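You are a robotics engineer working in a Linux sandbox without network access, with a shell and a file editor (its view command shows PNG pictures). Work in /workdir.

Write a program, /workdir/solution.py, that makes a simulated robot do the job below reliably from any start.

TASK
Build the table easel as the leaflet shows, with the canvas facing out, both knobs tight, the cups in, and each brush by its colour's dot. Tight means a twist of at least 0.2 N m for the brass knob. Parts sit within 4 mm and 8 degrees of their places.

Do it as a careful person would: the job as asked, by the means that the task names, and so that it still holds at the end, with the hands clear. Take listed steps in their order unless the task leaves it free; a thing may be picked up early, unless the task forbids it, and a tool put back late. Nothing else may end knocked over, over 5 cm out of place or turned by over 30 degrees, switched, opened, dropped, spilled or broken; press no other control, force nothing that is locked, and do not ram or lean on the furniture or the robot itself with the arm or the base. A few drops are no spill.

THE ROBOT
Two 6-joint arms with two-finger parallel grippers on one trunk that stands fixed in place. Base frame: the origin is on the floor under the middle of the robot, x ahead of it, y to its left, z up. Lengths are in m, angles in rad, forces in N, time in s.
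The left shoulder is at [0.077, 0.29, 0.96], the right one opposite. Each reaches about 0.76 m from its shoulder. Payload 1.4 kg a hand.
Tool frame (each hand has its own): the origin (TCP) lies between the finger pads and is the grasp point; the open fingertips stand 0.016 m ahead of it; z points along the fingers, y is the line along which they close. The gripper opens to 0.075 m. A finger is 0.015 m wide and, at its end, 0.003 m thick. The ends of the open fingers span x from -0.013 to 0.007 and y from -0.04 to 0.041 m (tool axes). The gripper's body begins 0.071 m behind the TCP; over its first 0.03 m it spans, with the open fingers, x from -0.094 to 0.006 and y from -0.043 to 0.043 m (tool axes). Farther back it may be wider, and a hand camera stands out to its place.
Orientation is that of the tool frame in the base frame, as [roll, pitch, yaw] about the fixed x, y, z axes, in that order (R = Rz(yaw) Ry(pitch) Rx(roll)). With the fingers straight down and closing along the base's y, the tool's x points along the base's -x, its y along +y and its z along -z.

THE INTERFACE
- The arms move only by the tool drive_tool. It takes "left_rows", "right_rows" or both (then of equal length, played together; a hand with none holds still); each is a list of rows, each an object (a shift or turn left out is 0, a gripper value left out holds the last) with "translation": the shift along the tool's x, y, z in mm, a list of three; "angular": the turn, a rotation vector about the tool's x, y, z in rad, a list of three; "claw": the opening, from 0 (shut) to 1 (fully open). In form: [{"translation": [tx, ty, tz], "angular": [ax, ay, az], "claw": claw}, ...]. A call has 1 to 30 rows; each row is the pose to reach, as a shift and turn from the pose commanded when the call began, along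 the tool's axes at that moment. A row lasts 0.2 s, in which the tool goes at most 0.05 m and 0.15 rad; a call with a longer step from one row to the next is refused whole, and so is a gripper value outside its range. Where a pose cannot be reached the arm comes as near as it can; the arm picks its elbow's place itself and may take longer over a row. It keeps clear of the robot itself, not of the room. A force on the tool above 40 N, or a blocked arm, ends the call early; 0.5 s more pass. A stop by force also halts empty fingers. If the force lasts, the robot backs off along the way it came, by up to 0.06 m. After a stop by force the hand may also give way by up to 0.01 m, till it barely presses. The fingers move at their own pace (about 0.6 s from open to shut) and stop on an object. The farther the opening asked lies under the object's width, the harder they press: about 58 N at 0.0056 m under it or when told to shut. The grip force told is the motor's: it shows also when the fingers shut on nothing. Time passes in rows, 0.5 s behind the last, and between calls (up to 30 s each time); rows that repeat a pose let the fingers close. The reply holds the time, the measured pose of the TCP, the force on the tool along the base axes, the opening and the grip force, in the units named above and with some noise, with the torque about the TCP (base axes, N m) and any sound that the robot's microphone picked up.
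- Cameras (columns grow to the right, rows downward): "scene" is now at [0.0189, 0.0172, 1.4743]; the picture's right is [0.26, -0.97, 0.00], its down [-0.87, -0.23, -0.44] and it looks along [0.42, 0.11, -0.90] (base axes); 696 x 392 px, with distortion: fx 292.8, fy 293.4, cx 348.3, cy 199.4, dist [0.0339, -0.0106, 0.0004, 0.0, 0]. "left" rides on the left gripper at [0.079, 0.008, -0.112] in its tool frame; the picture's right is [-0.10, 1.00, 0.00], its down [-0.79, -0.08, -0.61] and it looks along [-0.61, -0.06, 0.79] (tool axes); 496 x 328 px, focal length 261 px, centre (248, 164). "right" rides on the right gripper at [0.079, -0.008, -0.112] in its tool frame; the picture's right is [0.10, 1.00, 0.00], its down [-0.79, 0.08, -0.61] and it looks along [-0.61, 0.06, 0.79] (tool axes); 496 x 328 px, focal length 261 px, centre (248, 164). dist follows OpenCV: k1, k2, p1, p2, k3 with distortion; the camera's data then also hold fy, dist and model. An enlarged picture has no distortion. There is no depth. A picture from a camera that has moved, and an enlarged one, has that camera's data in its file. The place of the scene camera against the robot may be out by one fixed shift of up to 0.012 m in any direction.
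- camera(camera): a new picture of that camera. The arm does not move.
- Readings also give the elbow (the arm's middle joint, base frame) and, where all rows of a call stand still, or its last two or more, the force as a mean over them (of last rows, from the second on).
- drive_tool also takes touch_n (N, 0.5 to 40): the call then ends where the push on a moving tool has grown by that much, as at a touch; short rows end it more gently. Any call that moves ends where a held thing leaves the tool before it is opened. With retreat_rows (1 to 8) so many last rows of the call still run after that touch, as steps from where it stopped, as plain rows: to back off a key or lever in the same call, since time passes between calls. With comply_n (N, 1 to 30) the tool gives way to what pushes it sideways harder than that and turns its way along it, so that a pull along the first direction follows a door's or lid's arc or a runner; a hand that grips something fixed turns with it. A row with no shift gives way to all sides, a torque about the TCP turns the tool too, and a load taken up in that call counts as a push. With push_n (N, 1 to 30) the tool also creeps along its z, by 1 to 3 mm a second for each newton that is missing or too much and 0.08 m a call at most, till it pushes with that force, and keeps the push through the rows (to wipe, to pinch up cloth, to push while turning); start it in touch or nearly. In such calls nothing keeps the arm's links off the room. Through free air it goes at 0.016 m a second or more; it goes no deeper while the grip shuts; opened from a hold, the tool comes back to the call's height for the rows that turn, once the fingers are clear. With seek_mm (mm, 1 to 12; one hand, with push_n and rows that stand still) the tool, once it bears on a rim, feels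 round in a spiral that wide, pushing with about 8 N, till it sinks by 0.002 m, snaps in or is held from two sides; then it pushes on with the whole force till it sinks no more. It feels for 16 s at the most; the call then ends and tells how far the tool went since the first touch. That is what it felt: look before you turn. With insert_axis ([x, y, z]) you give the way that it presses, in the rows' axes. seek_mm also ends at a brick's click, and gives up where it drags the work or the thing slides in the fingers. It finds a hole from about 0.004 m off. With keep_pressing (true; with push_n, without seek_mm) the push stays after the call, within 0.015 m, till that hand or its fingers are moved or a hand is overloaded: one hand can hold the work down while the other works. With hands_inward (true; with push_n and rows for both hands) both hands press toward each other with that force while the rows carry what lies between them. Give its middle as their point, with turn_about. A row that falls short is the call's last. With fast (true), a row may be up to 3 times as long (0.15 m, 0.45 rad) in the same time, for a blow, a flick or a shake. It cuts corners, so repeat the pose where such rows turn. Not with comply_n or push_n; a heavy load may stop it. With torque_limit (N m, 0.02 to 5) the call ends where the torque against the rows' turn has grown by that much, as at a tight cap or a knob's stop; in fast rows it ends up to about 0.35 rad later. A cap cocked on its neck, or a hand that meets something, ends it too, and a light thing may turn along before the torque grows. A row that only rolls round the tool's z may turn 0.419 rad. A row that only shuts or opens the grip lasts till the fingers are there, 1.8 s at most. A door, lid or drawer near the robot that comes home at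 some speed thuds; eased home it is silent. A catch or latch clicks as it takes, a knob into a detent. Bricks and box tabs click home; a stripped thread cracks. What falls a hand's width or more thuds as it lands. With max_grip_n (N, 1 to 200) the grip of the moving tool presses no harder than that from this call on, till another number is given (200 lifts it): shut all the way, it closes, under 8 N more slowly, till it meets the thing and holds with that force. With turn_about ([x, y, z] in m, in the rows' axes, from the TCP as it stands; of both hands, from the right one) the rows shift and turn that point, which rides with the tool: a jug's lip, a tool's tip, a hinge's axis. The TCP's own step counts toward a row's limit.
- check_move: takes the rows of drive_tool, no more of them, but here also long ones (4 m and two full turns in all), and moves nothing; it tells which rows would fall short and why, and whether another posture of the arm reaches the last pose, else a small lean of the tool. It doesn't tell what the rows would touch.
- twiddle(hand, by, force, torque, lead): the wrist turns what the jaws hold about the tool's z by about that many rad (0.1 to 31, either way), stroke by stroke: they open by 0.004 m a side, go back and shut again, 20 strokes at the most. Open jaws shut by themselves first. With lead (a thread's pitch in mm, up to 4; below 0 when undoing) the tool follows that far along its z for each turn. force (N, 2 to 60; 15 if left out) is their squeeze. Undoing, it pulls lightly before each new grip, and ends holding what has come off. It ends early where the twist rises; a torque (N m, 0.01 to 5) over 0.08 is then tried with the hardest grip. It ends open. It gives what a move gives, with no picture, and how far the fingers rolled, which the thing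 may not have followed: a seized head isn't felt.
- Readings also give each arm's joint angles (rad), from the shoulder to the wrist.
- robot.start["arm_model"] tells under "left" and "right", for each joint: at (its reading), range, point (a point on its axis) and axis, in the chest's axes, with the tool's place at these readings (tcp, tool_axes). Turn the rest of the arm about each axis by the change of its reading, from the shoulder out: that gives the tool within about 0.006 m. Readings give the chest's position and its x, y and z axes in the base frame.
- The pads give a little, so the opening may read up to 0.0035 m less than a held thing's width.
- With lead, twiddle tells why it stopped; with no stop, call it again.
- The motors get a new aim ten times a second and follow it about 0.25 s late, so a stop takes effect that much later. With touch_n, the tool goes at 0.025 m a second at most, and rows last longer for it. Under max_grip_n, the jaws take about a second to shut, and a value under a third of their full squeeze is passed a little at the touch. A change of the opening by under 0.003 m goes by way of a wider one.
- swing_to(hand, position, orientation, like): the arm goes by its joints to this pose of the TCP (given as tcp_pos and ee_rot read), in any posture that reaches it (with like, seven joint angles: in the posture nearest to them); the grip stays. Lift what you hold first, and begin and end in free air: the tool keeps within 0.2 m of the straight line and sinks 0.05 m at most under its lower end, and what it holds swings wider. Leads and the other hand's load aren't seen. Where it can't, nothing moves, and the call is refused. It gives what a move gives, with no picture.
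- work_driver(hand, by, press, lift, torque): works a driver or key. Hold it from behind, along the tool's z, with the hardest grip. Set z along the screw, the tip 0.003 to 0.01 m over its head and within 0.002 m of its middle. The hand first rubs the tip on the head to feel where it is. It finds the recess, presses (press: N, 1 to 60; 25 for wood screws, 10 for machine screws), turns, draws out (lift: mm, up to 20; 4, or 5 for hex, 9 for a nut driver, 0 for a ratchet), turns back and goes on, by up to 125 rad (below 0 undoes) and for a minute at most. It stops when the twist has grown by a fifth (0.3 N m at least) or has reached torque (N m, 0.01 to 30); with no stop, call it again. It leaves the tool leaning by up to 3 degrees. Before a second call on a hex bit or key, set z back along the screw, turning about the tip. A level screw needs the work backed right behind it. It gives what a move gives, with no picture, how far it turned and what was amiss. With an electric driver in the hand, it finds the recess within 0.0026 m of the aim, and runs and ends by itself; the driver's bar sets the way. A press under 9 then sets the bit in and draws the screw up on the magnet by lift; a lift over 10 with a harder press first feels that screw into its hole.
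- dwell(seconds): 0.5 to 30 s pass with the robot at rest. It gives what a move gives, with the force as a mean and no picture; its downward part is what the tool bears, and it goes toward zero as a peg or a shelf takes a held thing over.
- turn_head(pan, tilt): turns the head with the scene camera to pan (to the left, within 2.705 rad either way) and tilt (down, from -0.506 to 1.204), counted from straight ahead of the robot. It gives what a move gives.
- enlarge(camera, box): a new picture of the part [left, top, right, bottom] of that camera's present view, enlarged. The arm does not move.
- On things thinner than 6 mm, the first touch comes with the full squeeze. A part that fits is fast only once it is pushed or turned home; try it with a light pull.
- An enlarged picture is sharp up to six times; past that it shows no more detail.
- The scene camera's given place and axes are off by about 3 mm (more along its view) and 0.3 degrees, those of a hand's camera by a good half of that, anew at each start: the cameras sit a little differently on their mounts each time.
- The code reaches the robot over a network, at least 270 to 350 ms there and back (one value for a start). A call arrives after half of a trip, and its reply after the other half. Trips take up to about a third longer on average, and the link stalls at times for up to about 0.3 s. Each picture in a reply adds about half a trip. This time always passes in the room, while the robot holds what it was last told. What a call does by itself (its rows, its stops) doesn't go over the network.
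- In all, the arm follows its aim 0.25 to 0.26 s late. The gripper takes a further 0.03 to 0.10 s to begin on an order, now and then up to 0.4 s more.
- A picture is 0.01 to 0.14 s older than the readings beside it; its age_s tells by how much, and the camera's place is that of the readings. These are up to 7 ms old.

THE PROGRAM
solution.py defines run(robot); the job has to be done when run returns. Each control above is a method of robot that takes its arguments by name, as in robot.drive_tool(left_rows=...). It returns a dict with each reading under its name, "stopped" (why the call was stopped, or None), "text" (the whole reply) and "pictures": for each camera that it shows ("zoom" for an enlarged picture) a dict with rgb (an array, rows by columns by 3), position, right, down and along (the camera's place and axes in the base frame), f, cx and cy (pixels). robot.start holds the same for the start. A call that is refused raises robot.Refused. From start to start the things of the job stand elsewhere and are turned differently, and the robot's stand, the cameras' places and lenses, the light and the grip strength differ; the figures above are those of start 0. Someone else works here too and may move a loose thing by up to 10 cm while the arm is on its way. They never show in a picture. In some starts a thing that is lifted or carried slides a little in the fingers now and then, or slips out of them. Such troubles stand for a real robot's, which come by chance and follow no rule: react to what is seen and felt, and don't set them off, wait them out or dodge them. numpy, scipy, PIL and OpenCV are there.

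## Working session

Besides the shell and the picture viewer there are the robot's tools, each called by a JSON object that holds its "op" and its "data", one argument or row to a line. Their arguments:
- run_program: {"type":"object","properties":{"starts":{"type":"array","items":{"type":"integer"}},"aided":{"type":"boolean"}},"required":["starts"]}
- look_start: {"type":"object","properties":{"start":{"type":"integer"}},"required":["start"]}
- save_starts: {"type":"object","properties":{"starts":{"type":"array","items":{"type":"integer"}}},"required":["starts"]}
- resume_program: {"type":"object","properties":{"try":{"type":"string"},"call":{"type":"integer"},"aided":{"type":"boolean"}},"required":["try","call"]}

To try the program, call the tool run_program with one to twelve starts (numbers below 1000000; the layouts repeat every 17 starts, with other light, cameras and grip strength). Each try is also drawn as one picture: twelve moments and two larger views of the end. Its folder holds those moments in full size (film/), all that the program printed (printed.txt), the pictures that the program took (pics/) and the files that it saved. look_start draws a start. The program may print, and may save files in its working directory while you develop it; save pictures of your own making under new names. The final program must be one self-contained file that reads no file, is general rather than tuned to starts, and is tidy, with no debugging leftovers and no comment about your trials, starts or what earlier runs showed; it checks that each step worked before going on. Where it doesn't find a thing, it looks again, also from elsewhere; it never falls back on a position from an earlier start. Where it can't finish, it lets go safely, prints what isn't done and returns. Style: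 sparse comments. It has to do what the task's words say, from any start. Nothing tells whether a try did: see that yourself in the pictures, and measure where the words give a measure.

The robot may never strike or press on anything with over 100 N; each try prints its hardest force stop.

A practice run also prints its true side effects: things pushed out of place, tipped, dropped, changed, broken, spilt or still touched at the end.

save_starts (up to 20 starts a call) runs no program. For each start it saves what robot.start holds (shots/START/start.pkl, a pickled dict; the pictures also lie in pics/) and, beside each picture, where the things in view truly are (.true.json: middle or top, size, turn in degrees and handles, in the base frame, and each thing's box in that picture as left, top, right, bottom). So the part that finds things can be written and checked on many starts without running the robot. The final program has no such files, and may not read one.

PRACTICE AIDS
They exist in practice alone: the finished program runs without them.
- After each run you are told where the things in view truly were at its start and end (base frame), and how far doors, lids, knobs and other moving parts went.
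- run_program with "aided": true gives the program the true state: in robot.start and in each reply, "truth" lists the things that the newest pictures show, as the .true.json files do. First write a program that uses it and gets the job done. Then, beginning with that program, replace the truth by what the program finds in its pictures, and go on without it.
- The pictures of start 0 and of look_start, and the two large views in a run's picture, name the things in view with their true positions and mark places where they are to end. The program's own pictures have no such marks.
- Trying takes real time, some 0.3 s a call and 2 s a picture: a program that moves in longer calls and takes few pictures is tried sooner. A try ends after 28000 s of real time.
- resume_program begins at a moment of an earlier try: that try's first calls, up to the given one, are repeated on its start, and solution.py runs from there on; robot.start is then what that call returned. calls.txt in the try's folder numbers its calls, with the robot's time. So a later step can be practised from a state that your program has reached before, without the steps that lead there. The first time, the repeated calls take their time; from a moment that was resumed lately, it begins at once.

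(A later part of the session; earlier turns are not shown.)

{"op": "run_program", "data": {
  "starts": [1,2,5,9],
  "aided": true
}}

```text
start 1: the program ran to its end; ended at 326 s after 175 calls; force stops 0; side effects: none; picture: runs/017_start1/film.png
truly, at the start (base frame, m): easel upright middle [0.49, -0.19, 0.863], turned -90.0 degrees; ledge peg middle [0.294, -0.22, 0.756], turned -90.0 degrees; easel upright middle [0.42, -0.19, 0.863], turned -90.0 degrees; ledge peg middle [0.294, -0.28, 0.756], turned -90.0 degrees; bottom brace middle [0.39, 0.19, 0.765], turned 0.0 degrees; canvas ledge middle [0.39, 0.254, 0.771], turned 0.0 degrees; canvas clamp middle [0.39, 0.337, 0.761], turned -180.0 degrees; top rail middle [0.39, 0.39, 0.764], turned 0.0 degrees; painted canvas middle [0.5, -0.325, 0.799], turned -90.0 degrees; dipping cup middle [0.355, -0.194, 0.769], turned 82.0 degrees; dipping cup middle [0.35, -0.277, 0.769], turned -90.0 degrees; red stencil brush middle [0.425, -0.345, 0.802], turned -90.0 degrees; yellow stencil brush middle [0.425, -0.255, 0.802], turned -90.0 degrees; green stencil brush middle [0.425, -0.39, 0.802], turned -90.0 degrees; blue stencil brush middle [0.425, -0.3, 0.802], turned -90.0 degrees; brass knob middle [0.385, -0.322, 0.756], turned 100.0 degrees
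truly, at the end (base frame, m): easel upright middle [0.42, -0.07, 0.868], turned -90.0 degrees; ledge peg middle [0.294, -0.22, 0.756], turned -90.0 degrees; easel upright middle [0.42, 0.07, 0.868], turned -90.0 degrees; ledge peg middle [0.294, -0.28, 0.756], turned -90.0 degrees; bottom brace middle [0.42, 0.0, 0.783], turned -90.0 degrees; canvas ledge middle [0.39, 0.254, 0.771], turned 0.0 degrees; canvas clamp middle [0.39, 0.337, 0.761], turned -180.0 degrees; top rail middle [0.39, 0.39, 0.764], turned 0.0 degrees; painted canvas middle [0.5, -0.325, 0.799], turned -90.0 degrees; dipping cup middle [0.354, -0.182, 0.769], turned 123.0 degrees; dipping cup middle [0.35, -0.277, 0.769], turned -90.0 degrees; red stencil brush middle [0.425, -0.345, 0.802], turned -90.0 degrees; yellow stencil brush middle [0.425, -0.255, 0.802], turned -90.0 degrees; green stencil brush middle [0.425, -0.39, 0.802], turned -90.0 degrees; blue stencil brush middle [0.425, -0.3, 0.802], turned -90.0 degrees; brass knob middle [0.385, -0.322, 0.756], turned 100.0 degrees
left peg: it found no way there; nothing moved
left peg: it found no way there; nothing moved
left peg: it found no way there; nothing moved
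left peg: it found no way there; nothing moved
left peg: it found no way there; nothing moved
left peg: it found no way there; nothing moved
left peg: it found no way there; nothing moved
left peg: it found no way there; nothing moved

start 2: the program ran to its end; ended at 2773 s after 1229 calls; force stops 0; side effects: none; picture: runs/017_start2/film.png
truly, at the start (base frame, m): easel upright middle [0.64, -0.19, 0.863], turned -90.0 degrees; ledge peg middle [0.444, -0.22, 0.756], turned -90.0 degrees; easel upright middle [0.57, -0.19, 0.863], turned -90.0 degrees; ledge peg middle [0.444, -0.28, 0.756], turned -90.0 degrees; bottom brace middle [0.54, 0.19, 0.765], turned 0.0 degrees; canvas ledge middle [0.54, 0.254, 0.771], turned 0.0 degrees; canvas clamp middle [0.54, 0.337, 0.761], turned -180.0 degrees; top rail middle [0.54, 0.39, 0.764], turned 0.0 degrees; painted canvas middle [0.65, -0.325, 0.799], turned -90.0 degrees; dipping cup middle [0.401, -0.171, 0.769], turned 61.0 degrees; dipping cup middle [0.5, -0.277, 0.769], turned -90.0 degrees; red stencil brush middle [0.575, -0.345, 0.802], turned -90.0 degrees; yellow stencil brush middle [0.575, -0.255, 0.802], turned -90.0 degrees; green stencil brush middle [0.575, -0.39, 0.802], turned -90.0 degrees; blue stencil brush middle [0.575, -0.3, 0.802], turned -90.0 degrees; brass knob middle [0.379, -0.361, 0.749], turned 124.0 degrees
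truly, at the end (base frame, m): easel upright middle [0.534, -0.069, 0.868], turned -90.0 degrees; ledge peg middle [0.529, -0.069, 0.807], turned -86.0 degrees; easel upright middle [0.533, 0.071, 0.868], turned -90.0 degrees; ledge peg middle [0.527, 0.071, 0.807], turned -84.0 degrees; bottom brace middle [0.535, 0.001, 0.783], turned -90.0 degrees; canvas ledge middle [0.527, 0.0, 0.825], turned -90.0 degrees; canvas clamp middle [0.526, 0.0, 0.928], turned -90.0 degrees; top rail middle [0.531, 0.0, 0.964], turned -90.0 degrees; painted canvas middle [0.518, 0.001, 0.876], turned -90.0 degrees; dipping cup middle [0.442, 0.031, 0.777], turned 47.0 degrees; dipping cup middle [0.443, -0.029, 0.777], turned -73.0 degrees; red stencil brush middle [0.441, 0.119, 0.81], turned -43.0 degrees; yellow stencil brush middle [0.442, 0.081, 0.81], turned 32.0 degrees; green stencil brush middle [0.443, -0.079, 0.81], turned -44.0 degrees; blue stencil brush middle [0.443, -0.117, 0.81], turned -30.0 degrees; brass knob middle [0.532, -0.069, 0.976], turned 89.0 degrees
board within reach: stopped in row 20 (left hand): the arm was blocked; the commanded pose is now the measured one
brace: no grasp serves
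brace: no grasp serves
brace: no grasp serves
left knob: the grasp missed
red brush: it does not go in
red brush: it does not go in
red brush: it does not go in
yellow brush: it does not go in
blue brush: it does not go in

start 5: the program ran to its end; ended at 329 s after 180 calls; force stops 0; side effects: none; picture: runs/017_start5/film.png
truly, at the start (base frame, m): easel upright middle [0.54, -0.19, 0.863], turned -90.0 degrees; ledge peg middle [0.344, -0.22, 0.756], turned -90.0 degrees; easel upright middle [0.47, -0.19, 0.863], turned -90.0 degrees; ledge peg middle [0.344, -0.28, 0.756], turned -90.0 degrees; bottom brace middle [0.44, 0.19, 0.765], turned 0.0 degrees; canvas ledge middle [0.44, 0.254, 0.771], turned 0.0 degrees; canvas clamp middle [0.48, 0.334, 0.761], turned 1.0 degrees; top rail middle [0.44, 0.39, 0.764], turned 0.0 degrees; painted canvas middle [0.55, -0.325, 0.799], turned -90.0 degrees; dipping cup middle [0.256, -0.177, 0.755], turned 88.0 degrees; dipping cup middle [0.414, -0.224, 0.769], turned 79.0 degrees; red stencil brush middle [0.475, -0.345, 0.802], turned -90.0 degrees; yellow stencil brush middle [0.475, -0.255, 0.802], turned -90.0 degrees; green stencil brush middle [0.475, -0.39, 0.802], turned -90.0 degrees; blue stencil brush middle [0.475, -0.3, 0.802], turned -90.0 degrees; brass knob middle [0.391, -0.322, 0.756], turned -166.0 degrees
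truly, at the end (base frame, m): easel upright middle [0.498, -0.07, 0.88], turned -77.0 degrees; ledge peg middle [0.344, -0.22, 0.756], turned -90.0 degrees; easel upright middle [0.466, 0.066, 0.88], turned -77.0 degrees; ledge peg middle [0.344, -0.28, 0.756], turned -90.0 degrees; bottom brace middle [0.482, -0.003, 0.795], turned -77.0 degrees; canvas ledge middle [0.44, 0.254, 0.771], turned 0.0 degrees; canvas clamp middle [0.48, 0.334, 0.761], turned 1.0 degrees; top rail middle [0.44, 0.39, 0.764], turned 0.0 degrees; painted canvas middle [0.55, -0.325, 0.799], turned -90.0 degrees; dipping cup middle [0.256, -0.177, 0.755], turned 88.0 degrees; dipping cup middle [0.414, -0.224, 0.769], turned 79.0 degrees; red stencil brush middle [0.475, -0.345, 0.802], turned -90.0 degrees; yellow stencil brush middle [0.475, -0.255, 0.802], turned -90.0 degrees; green stencil brush middle [0.475, -0.39, 0.802], turned -90.0 degrees; blue stencil brush middle [0.475, -0.3, 0.802], turned -90.0 degrees; brass knob middle [0.391, -0.322, 0.756], turned -166.0 degrees
left peg: it found no way there; nothing moved
left peg: it found no way there; nothing moved
left peg: it found no way there; nothing moved
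left peg: it found no way there; nothing moved
left peg: it found no way there; nothing moved
left peg: it found no way there; nothing moved
left peg: it found no way there; nothing moved
left peg: it found no way there; nothing moved

start 9: the program ran to its end; ended at 646 s after 347 calls; force stops 0; side effects: none; picture: runs/017_start9/film.png
truly, at the start (base frame, m): easel upright middle [0.54, -0.04, 0.863], turned -90.0 degrees; ledge peg middle [0.344, -0.07, 0.756], turned -90.0 degrees; easel upright middle [0.47, -0.04, 0.863], turned -90.0 degrees; ledge peg middle [0.344, -0.13, 0.756], turned -90.0 degrees; bottom brace middle [0.44, 0.34, 0.765], turned 0.0 degrees; canvas ledge middle [0.44, 0.404, 0.771], turned 0.0 degrees; canvas clamp middle [0.44, 0.487, 0.761], turned -180.0 degrees; top rail middle [0.44, 0.54, 0.764], turned 0.0 degrees; painted canvas middle [0.55, -0.175, 0.799], turned -90.0 degrees; dipping cup middle [0.412, -0.04, 0.769], turned -23.0 degrees; dipping cup middle [0.425, -0.097, 0.769], turned 60.0 degrees; red stencil brush middle [0.475, -0.195, 0.802], turned -90.0 degrees; yellow stencil brush middle [0.475, -0.105, 0.802], turned -90.0 degrees; green stencil brush middle [0.475, -0.24, 0.802], turned -90.0 degrees; blue stencil brush middle [0.475, -0.15, 0.802], turned -90.0 degrees; brass knob middle [0.424, -0.193, 0.756], turned -136.0 degrees
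truly, at the end (base frame, m): easel upright middle [0.47, 0.079, 0.868], turned -90.0 degrees; ledge peg middle [0.344, -0.07, 0.756], turned -90.0 degrees; easel upright middle [0.471, 0.219, 0.868], turned -90.0 degrees; ledge peg middle [0.468, 0.219, 0.807], turned 90.0 degrees; bottom brace middle [0.471, 0.149, 0.783], turned -90.0 degrees; canvas ledge middle [0.441, 0.404, 0.771], turned 0.0 degrees; canvas clamp middle [0.441, 0.487, 0.761], turned 180.0 degrees; top rail middle [0.441, 0.54, 0.764], turned 0.0 degrees; painted canvas middle [0.551, -0.175, 0.799], turned -90.0 degrees; dipping cup middle [0.413, -0.04, 0.769], turned -23.0 degrees; dipping cup middle [0.426, -0.097, 0.769], turned 60.0 degrees; red stencil brush middle [0.476, -0.195, 0.802], turned -90.0 degrees; yellow stencil brush middle [0.476, -0.105, 0.802], turned -90.0 degrees; green stencil brush middle [0.476, -0.24, 0.802], turned -90.0 degrees; blue stencil brush middle [0.476, -0.15, 0.802], turned -90.0 degrees; brass knob middle [0.425, -0.193, 0.756], turned -136.0 degrees
left peg: the grasp missed
left peg: the grasp missed
left peg: it does not go in
right peg: it found no way there; nothing moved
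right peg: it found no way there; nothing moved
right peg: it found no way there; nothing moved
right peg: it found no way there; nothing moved
right peg: it found no way there; nothing moved
right peg: it found no way there; nothing moved
right peg: it found no way there; nothing moved
right peg: it found no way there; nothing moved
```

```bash
cd /workdir; ls; ls runs | tail -20; wc -l src/*
```

```text
__pycache__
build.py
dev.py
ed.py
harness.py
jerr.py
mock.py
mont.py
pics
plot.py
runs
shots
solution.py
src
start0
state.py
stiff.py
stub.py
tmp
007_start7
007_start9
008_start0
008_start30
009_start2
009_start5
010_start1
010_start3
011_start13
011_start2
012_start1
013_start1
014_start0
014_start9
015_start0
016_start0
017_start1
017_start2
017_start5
017_start9
      0 src/__pycache__
    127 src/a_geom.py
     74 src/b_kin.py
    173 src/c_shape.py
    150 src/d_models.py
     11 src/devlog.py
    280 src/e_vision.py
    334 src/f_robot.py
    306 src/g_world.py
    379 src/h_plan.py
    263 src/i_hand.py
    183 src/j_job.py
   2280 total
```

```bash
cd /workdir; cat src/a_geom.py src/b_kin.py src/c_shape.py src/d_models.py
```

```text
import itertools
import math
from types import SimpleNamespace

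import cv2
import numpy as np
from scipy.linalg import block_diag
from scipy.spatial import ConvexHull
from devlog import note, keep_view, check  #dev

MM, DEG = 1e-3, math.pi / 180
EX, EY, EZ = np.eye(3)


# ---------------------------------------------------------------- geometry

def unit(v):
    v = np.asarray(v, float)
    return v / np.maximum(np.linalg.norm(v, axis=-1, keepdims=True), 1e-12)


def norm(v):
    return float(np.linalg.norm(v))


def rot(v):
    return cv2.Rodrigues(np.asarray(v, float))[0]


def rotvec(R):
    v = np.array([R[2, 1] - R[1, 2], R[0, 2] - R[2, 0], R[1, 0] - R[0, 1]]) / 2
    s, c = norm(v), (np.trace(R) - 1) / 2
    if s < 1e-6 and c < 0:
        return math.pi * unit(max((R + np.eye(3)).T, key=norm))
    return v * (math.atan2(s, c) / s if s > 1e-12 else 1.0)


def pose(p=(0, 0, 0), R=None):
    T = np.eye(4)
    T[:3, 3] = p
    if R is not None:
        T[:3, :3] = R
    return T


def at_mm(x=0.0, y=0.0, z=0.0, R=None):
    return pose(np.array([x, y, z]) * MM, R)


def inv(T):
    return pose(-T[:3, :3].T @ T[:3, 3], T[:3, :3].T)


def apply(T, X):
    return np.asarray(X, float) @ T[:3, :3].T + T[:3, 3]


def shifted(T, d):
    return pose(T[:3, 3] + d, T[:3, :3])


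def nudged(T, d):
    """T shifted by d[:3] and turned about its own origin by d[3:], in outer axes."""
    return pose(T[:3, 3] + d[:3], rot(d[3:]) @ T[:3, :3])


def gap(A, B):
    """The nudge that takes B to A."""
    return np.concatenate([A[:3, 3] - B[:3, 3], rotvec(A[:3, :3] @ B[:3, :3].T)])


def turned_about(T, point, v):
    R = rot(v)
    return pose(point + R @ (T[:3, 3] - point), R @ T[:3, :3])


def skew(v):
    return np.array([[0, -v[2], v[1]], [v[2], 0, -v[0]], [-v[1], v[0], 0.0]])


def lever(arm):
    """What a nudge at one point does at another, arm away."""
    M = np.eye(6)
    M[:3, 3:] = -skew(arm)
    return M


def spread(shift, turn):
    """The covariance of a nudge, from its deviations in mm and rad."""
    return np.diag(np.concatenate([np.ones(3) * shift * MM, np.ones(3) * turn]) ** 2)


def spin(axis, degrees):
    return pose(R=rot(axis * degrees * DEG))


def heading(v):
    return math.atan2(v[1], v[0])


def wrap(a):
    return (a + math.pi) % (2 * math.pi) - math.pi


def angle(a, b):
    return math.atan2(norm(np.cross(a, b)), float(np.dot(a, b)))


def swing(a, b):
    """The least turn that takes direction a to direction b."""
    axis = np.cross(a, b)
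    if norm(axis) < 1e-9:
        axis = np.cross(a, EX if abs(a[0]) < 0.9 else EY)
    return rot(unit(axis) * angle(a, b))


def tool_axes(yaw, tilt=0.0, roll=0.0):
    """Fingers down, their tips leant by tilt toward the heading yaw."""
    return rot(EZ * yaw) @ rot(EX * roll) @ rot(EY * -tilt) @ np.diag([-1.0, 1.0, -1.0])


def from_rpy(r):
    return rot(EZ * r[2]) @ rot(EY * r[1]) @ rot(EX * r[0])


def to_rpy(R):
    return [math.atan2(R[2, 1], R[2, 2]), -math.asin(np.clip(R[2, 0], -1, 1)), math.atan2(R[1, 0], R[0, 0])]
from a_geom import *  #dev


# ---------------------------------------------------------------- arm kinematics

class Chain:
    """One arm, with its angles counted from the pose: upper arm up, forearm ahead, fingers down."""
    AXES = np.array([EZ, EY, EY, EY, EX, EZ])
    ZERO = np.array([0, 0, math.pi / 2, math.pi / 2, math.pi / 2, 0])
    USED = [0, 1, 3, 4, 5, 6]

    def __init__(self, model, chest):
        now = np.array(model['at'])[self.USED]
        points = np.array(model['point'])[self.USED] + chest
        axes = unit(np.array(model['axis'])[self.USED])
        M, at_zero, sign = np.eye(4), [], []
        for i in range(6):
            at_zero.append(apply(M, points[i]))
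            sign.append(np.sign(M[:3, :3] @ axes[i] @ self.AXES[i]))
            M = M @ turned_about(np.eye(4), points[i], axes[i] * (self.ZERO[i] - now[i]))
        self.points, self.sign = np.array(at_zero), np.array(sign)
        self.home = pose(apply(M, np.array(model['tcp']) + chest), tool_axes(0))
        self.limits = np.sort((np.array(model['range'])[self.USED].T - self.ZERO) * self.sign, axis=0)
        self.cross = np.array([self.points[5, 0], self.points[0, 1], self.points[4, 2]])
        self.cross_in_tool = apply(inv(self.home), self.cross)
        self.shoulder = np.array([*self.points[0, :2], self.points[1, 2]])
        self.crook = math.atan2(*(self.points[3] - self.points[2])[[0, 2]])

    def forward(self, q):
        """The tool's pose, with a point on each joint's axis and that axis."""
        R, t = np.eye(3), np.zeros(3)
        points, axes = np.empty((6, 3)), np.empty((6, 3))
        for i in range(6):
            points[i], axes[i] = R @ self.points[i] + t, R @ self.AXES[i]
            R = R @ rot(self.AXES[i] * q[i])
            t = points[i] - R @ self.points[i]
        return pose(t, R) @ self.home, points, axes

    def links(self, q):
        """The frames of forearm and wrist, each at its first joint, and of the tool."""
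        T, points, _ = self.forward(q)
        return [pose(points[i], rot(EZ * q[0]) @ rot(EY * q[1:i + 1].sum())) for i in (2, 3)] + [T]

    def jacobian(self, q):
        T, points, axes = self.forward(q)
        return np.vstack([np.cross(axes, T[:3, 3] - points).T, axes.T])

    def solve(self, T):
        """The angles for one or many tool poses, limits aside; too far a pose gets a straight elbow."""
        w = T[..., :3, :3] @ self.cross_in_tool + T[..., :3, 3] - self.shoulder
        turn = np.arctan2(w[..., 1], w[..., 0])
        R = T[..., :3, :3] @ self.home[:3, :3].T
        cos, sin = np.cos(turn)[..., None], np.sin(turn)[..., None]
        ahead, across = cos * R[..., 0, :] + sin * R[..., 1, :], cos * R[..., 1, :] - sin * R[..., 0, :]
        pitch = np.arctan2(ahead[..., 2], R[..., 2, 2])
        side = -np.arcsin(np.clip(across[..., 2], -1, 1))
        roll = np.arctan2(across[..., 0], across[..., 1])
        drop = self.points[3, 2] - self.cross[2]
        r = np.hypot(w[..., 0], w[..., 1]) + drop * np.sin(pitch) - (self.points[1, 0] - self.shoulder[0])
        z = w[..., 2] + drop * np.cos(pitch)
        a, b = norm(self.points[2] - self.points[1]), norm(self.points[3] - self.points[2])
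        bend = np.arccos(np.clip((r * r + z * z - a * a - b * b) / (2 * a * b), -1, 1))
        lean = np.arctan2(r, z) - np.arctan2(b * np.sin(bend), a + b * np.cos(bend))
        elbow = bend - self.crook
        return np.stack([turn, lean, elbow, pitch - lean - elbow, side, roll], -1)

    def within_reach(self, q):
        low = np.maximum(self.limits[0], [-9, -9, 0.15 - self.crook, -9, -9, -9])
        return np.clip(q, low + 0.005, self.limits[1] - 0.005)

    def slack(self, q):
        """How far (rad) the angles are from the joints' ends and from a straight elbow."""
        ends = np.minimum(q - self.limits[0], self.limits[1] - q).min(-1)
        return np.minimum(ends, (q[..., 2] + self.crook - 0.25) / 2)
from b_kin import *  #dev


# ---------------------------------------------------------------- shapes (given in mm, kept in m)

class Shape:
    """Convex solids, for sight lines and clearance, with the edges and colours that a camera sees."""

    def __init__(self, grain=8):
        self.solids, self.corners, self.skin, self.edges, self.spots, self.paints = [], [], [], [], [], []
        self.grain = grain * MM

    def solid(self, points):
        points = np.array(points, float) * MM
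        hull = ConvexHull(points)
        self.solids.append(np.unique(hull.equations.round(7), axis=0))
        self.corners.append(points[hull.vertices])
        for i, j, a, b in creases(hull):
            self.skin.append(np.linspace(a, b, int(norm(b - a) / self.grain) + 2))
        return hull

    def block(self, xs, ys, zs):
        self.solid(list(itertools.product(xs, ys, zs)))
        return self

    def rod(self, a, b, radius, sides=8):
        ring = circle(sides, 0.5) @ swing(EZ, unit(np.subtract(b, a))).T * radius / math.cos(math.pi / sides)
        self.solid(np.vstack([ring + a, ring + b]))
        return self

    def spot(self, point, normal, paint):
        self.spots.append([*point, *normal])
        self.paints.append(paint)

    def hull(self, points, paint=None):
        hull = self.solid(points)
        normals = hull.equations[:, :3]
        for i, j, a, b in creases(hull):
            self.edges.append([*a, *b, *normals[i], *normals[j], normals[i] @ normals[j] < 0.6, len(self.solids) - 1])
        for face, n in zip(hull.simplices, normals):
            a, b, c = hull.points[face]
            if paint and norm(np.cross(b - a, c - a)) > 4e-4:
                for w in ((1, 1, 1), (4, 1, 1), (1, 4, 1), (1, 1, 4)):
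                    self.spot(np.dot(w, [a, b, c]) / sum(w), n, paint)
        return self

    def box(self, xs, ys, zs, paint=None):
        return self.hull(list(itertools.product(xs, ys, zs)), paint)

    def outline(self, points, normal):
        points = np.array(points, float) * MM
        for a, b in zip(points, np.roll(points, -1, axis=0)):
            self.edges.append([*a, *b, *normal, *normal, True, -1])
        return self

    def slot(self, x, y, z, dx, dy, up=1):
        signs = ((-1, -1), (1, -1), (1, 1), (-1, 1))
        return self.outline([(x + i * dx / 2, y + j * dy / 2, z) for i, j in signs], EZ * up)

    def ring(self, centre, radius, normal=EZ):
        return self.outline(np.array(centre) + radius * 1.003 * circle(32) @ swing(EZ, normal).T, normal)

    def lathe(self, profile, paint=None, rims=None):
        """A convex body of revolution about z, from (radius, z) pairs; rims lists the sharp ones."""
        self.solid([p for r, z in profile for p in circle(10) * r * 0.99 + EZ * z])
        spokes, mids = circle(40), circle(40, 0.5)
        slopes = [(0, -1)] + [unit([z1 - z0, r0 - r1]) for (r0, z0), (r1, z1) in zip(profile, profile[1:])] + [(0, 1)]
        normals = [mids * s[0] + EZ * s[1] for s in slopes]
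        rings = [(spokes * r * 1.001 + EZ * z) * MM for r, z in profile]
        for k, ring in enumerate(rings):
            sharp = k in rims if rims is not None else np.dot(slopes[k], slopes[k + 1]) < 0.8
            for i in range(40):
                self.edges.append([*ring[i], *ring[(i + 1) % 40], *normals[k][i], *normals[k + 1][i], sharp, -1])
            for i in range(40 if k else 0):
                self.edges.append([*rings[k - 1][i], *ring[i], *normals[k][i - 1], *normals[k][i], False, -1])
                if paint and i % 3 == 0 and profile[k][1] - profile[k - 1][1] > 5:
                    for s in (0.25, 0.5, 0.75):
                        self.spot(s * ring[i] + (1 - s) * rings[k - 1][i], normals[k][i], paint)
        return self

    def done(self):
        self.edges = np.array(self.edges, float).reshape(-1, 14)
        self.spots, self.paints = np.array(self.spots, float).reshape(-1, 6), np.array(self.paints)
        self.points = np.vstack(self.corners)
        self.skin = np.unique(np.vstack(self.skin).round(5), axis=0)
        self.low, self.high = self.points.min(0), self.points.max(0)
        self.middle = (self.low + self.high) / 2
        self.radius = np.linalg.norm(self.points - self.middle, axis=1).max()
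        self.planes = np.vstack(self.solids)
        self.firsts = np.cumsum([0] + [len(s) for s in self.solids[:-1]])
        return self

    def outside(self, X, axes=3):
        d = np.abs(X - self.middle[:axes]) - (self.high - self.middle)[:axes]
        return np.maximum(np.maximum(d[..., 0], d[..., 1]), d[..., -1])

    def depths(self, X):
        """For each point and solid, about how far the point is outside it."""
        return np.maximum.reduceat(X @ self.planes[:, :3].T + self.planes[:, 3], self.firsts, axis=1)

    def hides(self, eye, X, grow):
        ray = X - eye
        s = np.clip(ray @ (self.middle - eye) / np.maximum((ray * ray).sum(1), 1e-12), 0, 1)
        near = np.linalg.norm(eye + ray * s[:, None] - self.middle, axis=1) < self.radius + max(grow, 0)
        hidden = np.zeros(len(X), bool)
        if near.any():
            start = self.planes[:, :3] @ eye + self.planes[:, 3] - grow
            rate = ray[near] @ self.planes[:, :3].T
            rate[np.abs(rate) < 1e-12] = 1e-12
            t = -start / rate
            enter = np.maximum.reduceat(np.where(rate < 0, t, 0), self.firsts, axis=1)
            leave = np.minimum.reduceat(np.where(rate > 0, t, 1), self.firsts, axis=1)
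            hidden[near] = (np.maximum(enter, 0) < np.minimum(leave, 1)).any(1)
        return hidden

    def sample(self, eye, step):
        """Points, tangents and edge numbers on the edges seen from eye, step rad apart."""
        e = self.edges
        sight = unit(eye - (e[:, :3] + e[:, 3:6]) / 2)
        f1, f2 = (e[:, 6:9] * sight).sum(1), (e[:, 9:12] * sight).sum(1)
        flat = (e[:, 6:9] == e[:, 9:12]).all(1)
        crease = (e[:, 12] > 0) & (np.minimum(f1, f2) > np.where(flat, 0.2, 0.1))
        index = np.flatnonzero(crease | (f1 * f2 < 0))
        a, b = e[index, :3], e[index, 3:6]
        arc = np.linalg.norm(unit(a - eye) - unit(b - eye), axis=1)
        ends = np.cumsum(arc)
        marks = np.arange(step / 2, ends[-1] if len(ends) else 0, step)
        k = np.searchsorted(ends, marks)
        s = (ends[k] - marks) / arc[k]
        da, db = np.linalg.norm(a[k] - eye, axis=1), np.linalg.norm(b[k] - eye, axis=1)
        s = (s / da / (s / da + (1 - s) / db))[:, None]
        X, tangent, index = a[k] * s + b[k] * (1 - s), unit(b[k] - a[k]), index[k]
        keep = ~self.hides(eye, X, -0.15 * MM)
        if len(self.solids) > 1 and len(X):
            keep &= (e[index, 13] < 0) | ((self.depths(X) < 0.05 * MM).sum(1) < 2)
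        return X[keep], tangent[keep], index[keep]


def creases(hull):
    for i, face in enumerate(hull.simplices):
        for j in hull.neighbors[i]:
            if j > i and hull.equations[i, :3] @ hull.equations[j, :3] < 0.9999:
                yield (i, j, *hull.points[sorted(set(face) & set(hull.simplices[j]))])


def clearance(these, those, enough):
    """The least distance between two lists of (shape, pose), counted up to enough."""
    if not these or not those:
        return enough
    middles = [np.array([apply(T, s.middle) for s, T in group]) for group in (these, those)]
    radii = [np.array([s.radius for s, _ in group]) for group in (these, those)]
    apart = np.linalg.norm(middles[0][:, None] - middles[1], axis=2) - radii[0][:, None] - radii[1]
    least = enough
    for i, j in zip(*np.nonzero(apart < enough)):
        (a, A), (b, B) = these[i], those[j]
        M = inv(B) @ A
        pairs = (a, b, M), (b, a, inv(M))
        if all(q.outside(apply(N, p.middle)) < p.radius + least for p, q, N in pairs):
            for p, q, N in pairs:
                X = apply(N, p.skin)
                X = X[q.outside(X) < least]
                if len(X):
                    least = min(least, q.depths(X).min())
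    return least


def circle(n, phase=0.0):
    a = (np.arange(n) + phase) * 2 * math.pi / n
    return np.stack([np.cos(a), np.sin(a), 0 * a], axis=1)


def span(size, middle=0.0):
    return middle - size / 2, middle + size / 2
from c_shape import *  #dev


# ---------------------------------------------------------------- the kit and the robot
# The easel's frame: origin on the mat between the mortises, x to the back, y to the left.
# Every part is drawn as it sits in the finished easel; the peg points along its own z.

POSTS = (70, -70)
BASE_TOP = 27.8
CUP_HOLES = [(-92.7, y) for y in (30, -30)]
BRUSH_HOLES = [(-92.7, y) for y in (118, 80, -80, -118)]
DOT_X = -107.4
PEG_HOLE, SHOULDER, RAIL_TOP, THREAD, STUD_TIP = 53, 205, 214.8, 5.8, 228
MORTISE_DEPTH, CUP_DEPTH, BRUSH_DEPTH, LEDGE_AT = 22.8, 16, 22, 60
MAT_THICK, REST_HEIGHT = 8.7, 10
BRUSH_COLOURS = ('red', 'yellow', 'green', 'blue')
ROUND = ('cup', 'knob', 'peg', *BRUSH_COLOURS)
BARS = ('brace', 'ledge', 'clamp', 'rail')
WEIGHTS = {'upright': 0.4, 'brace': 0.4, 'ledge': 0.7, 'clamp': 0.6, 'rail': 0.3, 'canvas': 0.6, 'knob': 0.4, 'cup': 0.3}


def base_shape():
    s = Shape().box((-114.7, -70.7), span(270), (0, BASE_TOP), 'wood').box((25.3, 50.1), span(102), (0, 19.3))
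    for y in POSTS:
        s.box((-70.7, 54.8), span(38, y), (0, BASE_TOP), 'wood').slot(0, y, BASE_TOP, 14.2, 20.3)
    for x, y in CUP_HOLES:
        s.ring((x, y, BASE_TOP), 15.5)
    for x, y in BRUSH_HOLES:
        s.ring((x, y, BASE_TOP), 7.4).ring((DOT_X, y, BASE_TOP + 0.3), 4.4)
    return s.done()


def fence_shape():
    s = Shape()
    for k in (-1, 1):
        s.box((-123.3, -115.9), span(29.6, 70 * k), (0, 11.4)).box((-109.5, -75), span(7.6, 139.6 * k), (0, 11.4))
    return s.done()


def rests_shape():
    s = Shape()
    for x, y in itertools.product((-70, 10), (190, 260, 330, 390)):
        s.box(span(7.8, x), span(27.8, y), (0, REST_HEIGHT))
    return s.done()


def bar_shape(xs, length, paint, lip=None):
    s = Shape().box(xs, span(length), (0, 11.8), paint)
    if lip:
        s.box((xs[0], xs[0] + 5), span(length), lip, paint)
    for y in POSTS:
        s.slot(0, y, 11.8, 15.7, 21.7).slot(0, y, 0, 15.7, 21.7, -1)
    return s.done()


def rail_shape():
    s = Shape().box(span(27.7), span(179.7), (0, 9.8), 'walnut')
    for y in POSTS:
        s.ring((0, y, 9.8), 8.5).ring((0, y, 9.8), 5.6)
    return s.done()


def upright_shape():
    levels = ((5.3, 8.3, 0), (6.9, 9.9, 3), (6.9, 9.9, 195), (3.2, 6.2, SHOULDER))
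    s = Shape().hull([(i * x, j * y, z) for x, y, z in levels for i in (-1, 1) for j in (-1, 1)], 'wood')
    s.lathe([(2.9, SHOULDER), (2.9, 223), (0.7, STUD_TIP)], rims=())
    return s.ring((-7, 0, PEG_HOLE), 3.1, -EX).ring((7, 0, PEG_HOLE), 3.1, EX).done()


def peg_shape():
    head = [p for z in (-19.4, 0) for p in circle(8, 0.5) * 7 / math.cos(math.pi / 8) + EZ * z]
    s = Shape().hull(head).lathe([(2.9, 0), (2.9, 25), (1.5, 28)], 'walnut', rims=())
    for n, z in itertools.product(circle(8), (-15, -10, -5)):
        s.spot((7 * n + EZ * z) * MM, n, 'walnut')
    return s.done()


def cup_shape():
    s = Shape().lathe([(14.2, 0), (15, 2), (15, 40)], 'white').ring((0, 0, 40), 11.8)
    for p in circle(16):
        s.spot((13.4 * p + EZ * 40) * MM, EZ, 'white')
    return s.done()


def knob_shape():
    s = Shape().lathe([(12.9, 5), (12.9, 13), (12, 14)], rims=(0, 2)).lathe([(8, 0), (8, 5)], rims=(0,))
    for p in circle(16):
        s.spot((8 * p + EZ * 14) * MM, EZ, 'brass')
        s.spot((10.5 * p + EZ * 5) * MM, -EZ, 'brass')
        s.spot((12.9 * p + EZ * 9) * MM, p, 'brass')
    return s.ring((0, 0, 14), 3.2).ring((0, 0, 0), 3.2, -EZ).done()


def brush_shape(colour):
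    s = Shape().lathe([(5.5, 0), (6.9, 3), (6.9, 66)], colour, rims=(0,))
    return s.lathe([(7.2, 66), (7.2, 88)], rims=(0,)).lathe([(7.55, 88), (7.55, 106)]).done()


def canvas_shape():
    s = Shape().box(span(12.9), span(159.2), (0, 99.5))
    for y, z in itertools.product((-10, 0, 10), (20, 35, 50, 65, 80)):
        s.spot(np.array([-6.45, y, z]) * MM, -EX, 'pink')
        s.spot(np.array([6.45, y, z]) * MM, EX, 'white')
    for y in range(-70, 71, 20):
        s.spot(np.array([0, y, 99.5]) * MM, EZ, 'white')
    return s.done()


SHAPES = {
    'base': base_shape(), 'upright': upright_shape(), 'peg': peg_shape(), 'cup': cup_shape(), 'knob': knob_shape(),
    'canvas': canvas_shape(), 'rail': rail_shape(), 'brace': bar_shape(span(31.8), 189.6, 'wood'),
    'ledge': bar_shape((-27.8, 15.8), 209.6, 'teal', (11.8, 23.6)),
    'clamp': bar_shape((-30, 15.8), 183.8, 'pink', (-6.8, 0)),
    **{colour: brush_shape(colour) for colour in BRUSH_COLOURS}}
MAT = Shape(60).box((-179.8, 119.3), span(838.8), (-MAT_THICK, 0)).done()
PROPS = [fence_shape(), rests_shape()]
RACKS = [Shape().box((-19.7, 89.8), span(39.8, -190), (0, 19.6)).done(),
         Shape().box((-9.9, 20.1), (-409.6, -235), (0, 17.7)).done(),
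         Shape().box((64.5, 72.2), span(69.6, -325), (0, 14.4)).box((87.8, 95.5), span(69.6, -325), (0, 14.4)).done()]
TABLE = Shape(2000).block((-260, 600), (-700, 1200), (-60, -MAT_THICK)).done()
LEAFLET = Shape(100).block((135, 250), (-60, 520), (0, 240)).done()
TRUNK = (Shape(100).block((-100, 138), span(880), (860, 895)).rod((-30, 0, 900), (-30, 0, 1550), 70)
         .rod((60, 300, 890), (60, 300, 1000), 50).rod((60, -300, 890), (60, -300, 1000), 50).done())


def finger_shape(side):
    s = Shape(5)
    levels = [(16, -5.5, 5.5, 0, 2), (-12, -30.5, 6, 0, 7.5), (-57, -70, 6, 2.5, 28)]
    for pair in zip(levels, levels[1:]):
        s.hull([(x, side * y, z) for z, *xs, y0, y1 in pair for x in xs for y in (y0, y1)])
    s.solid([(x, side * y, z) for x, z in ((-45, -30), (-94, -52), (-94, -70), (-45, -70)) for y in (2, 21)])
    return s.block((-45, 6) if side < 0 else (-94, -45), (side * 2, side * 36), (-72, -57)).block((-94, 6), (2 * side, 28 * side), (-70, -57)).done()


def camera_shape(side):
    lean = rot(EZ * 0.1 * side) @ rot(EY * -0.66)
    s = Shape(6).rod((-20, 2 * side, -120), (85, 8 * side, -122), 5, 4)
    s.solid(np.array(list(itertools.product((-12, 12), repeat=3))) @ lean.T + (87, 8.7 * side, -122))
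    return s.done()


OPENING = 0.075
FINGERS = {side: finger_shape(side) for side in (-1, 1)}
CAMERAS = {side: camera_shape(side) for side in (-1, 1)}
PALM = (Shape(12).block((-94, 6), span(86), (-91, -60)).block((-93, -70), span(26), (-110, -90))
        .rod((-44, 0, -90), (-44, 0, -190), 28.5).done())
WRIST = (Shape(12).rod((28, 0, -74), (92, 0, -74), 31).block((-15, 45), span(76), (-45, 20))
         .block((28, 72), span(60), (-74, -20)).done())
FOREARM = (Shape(30).block((0, 245), span(56), span(56, 58)).block((-30, 90), span(90), (-30, 85))
           .rod((245, -35, 60), (245, 35, 60), 31).done())
```

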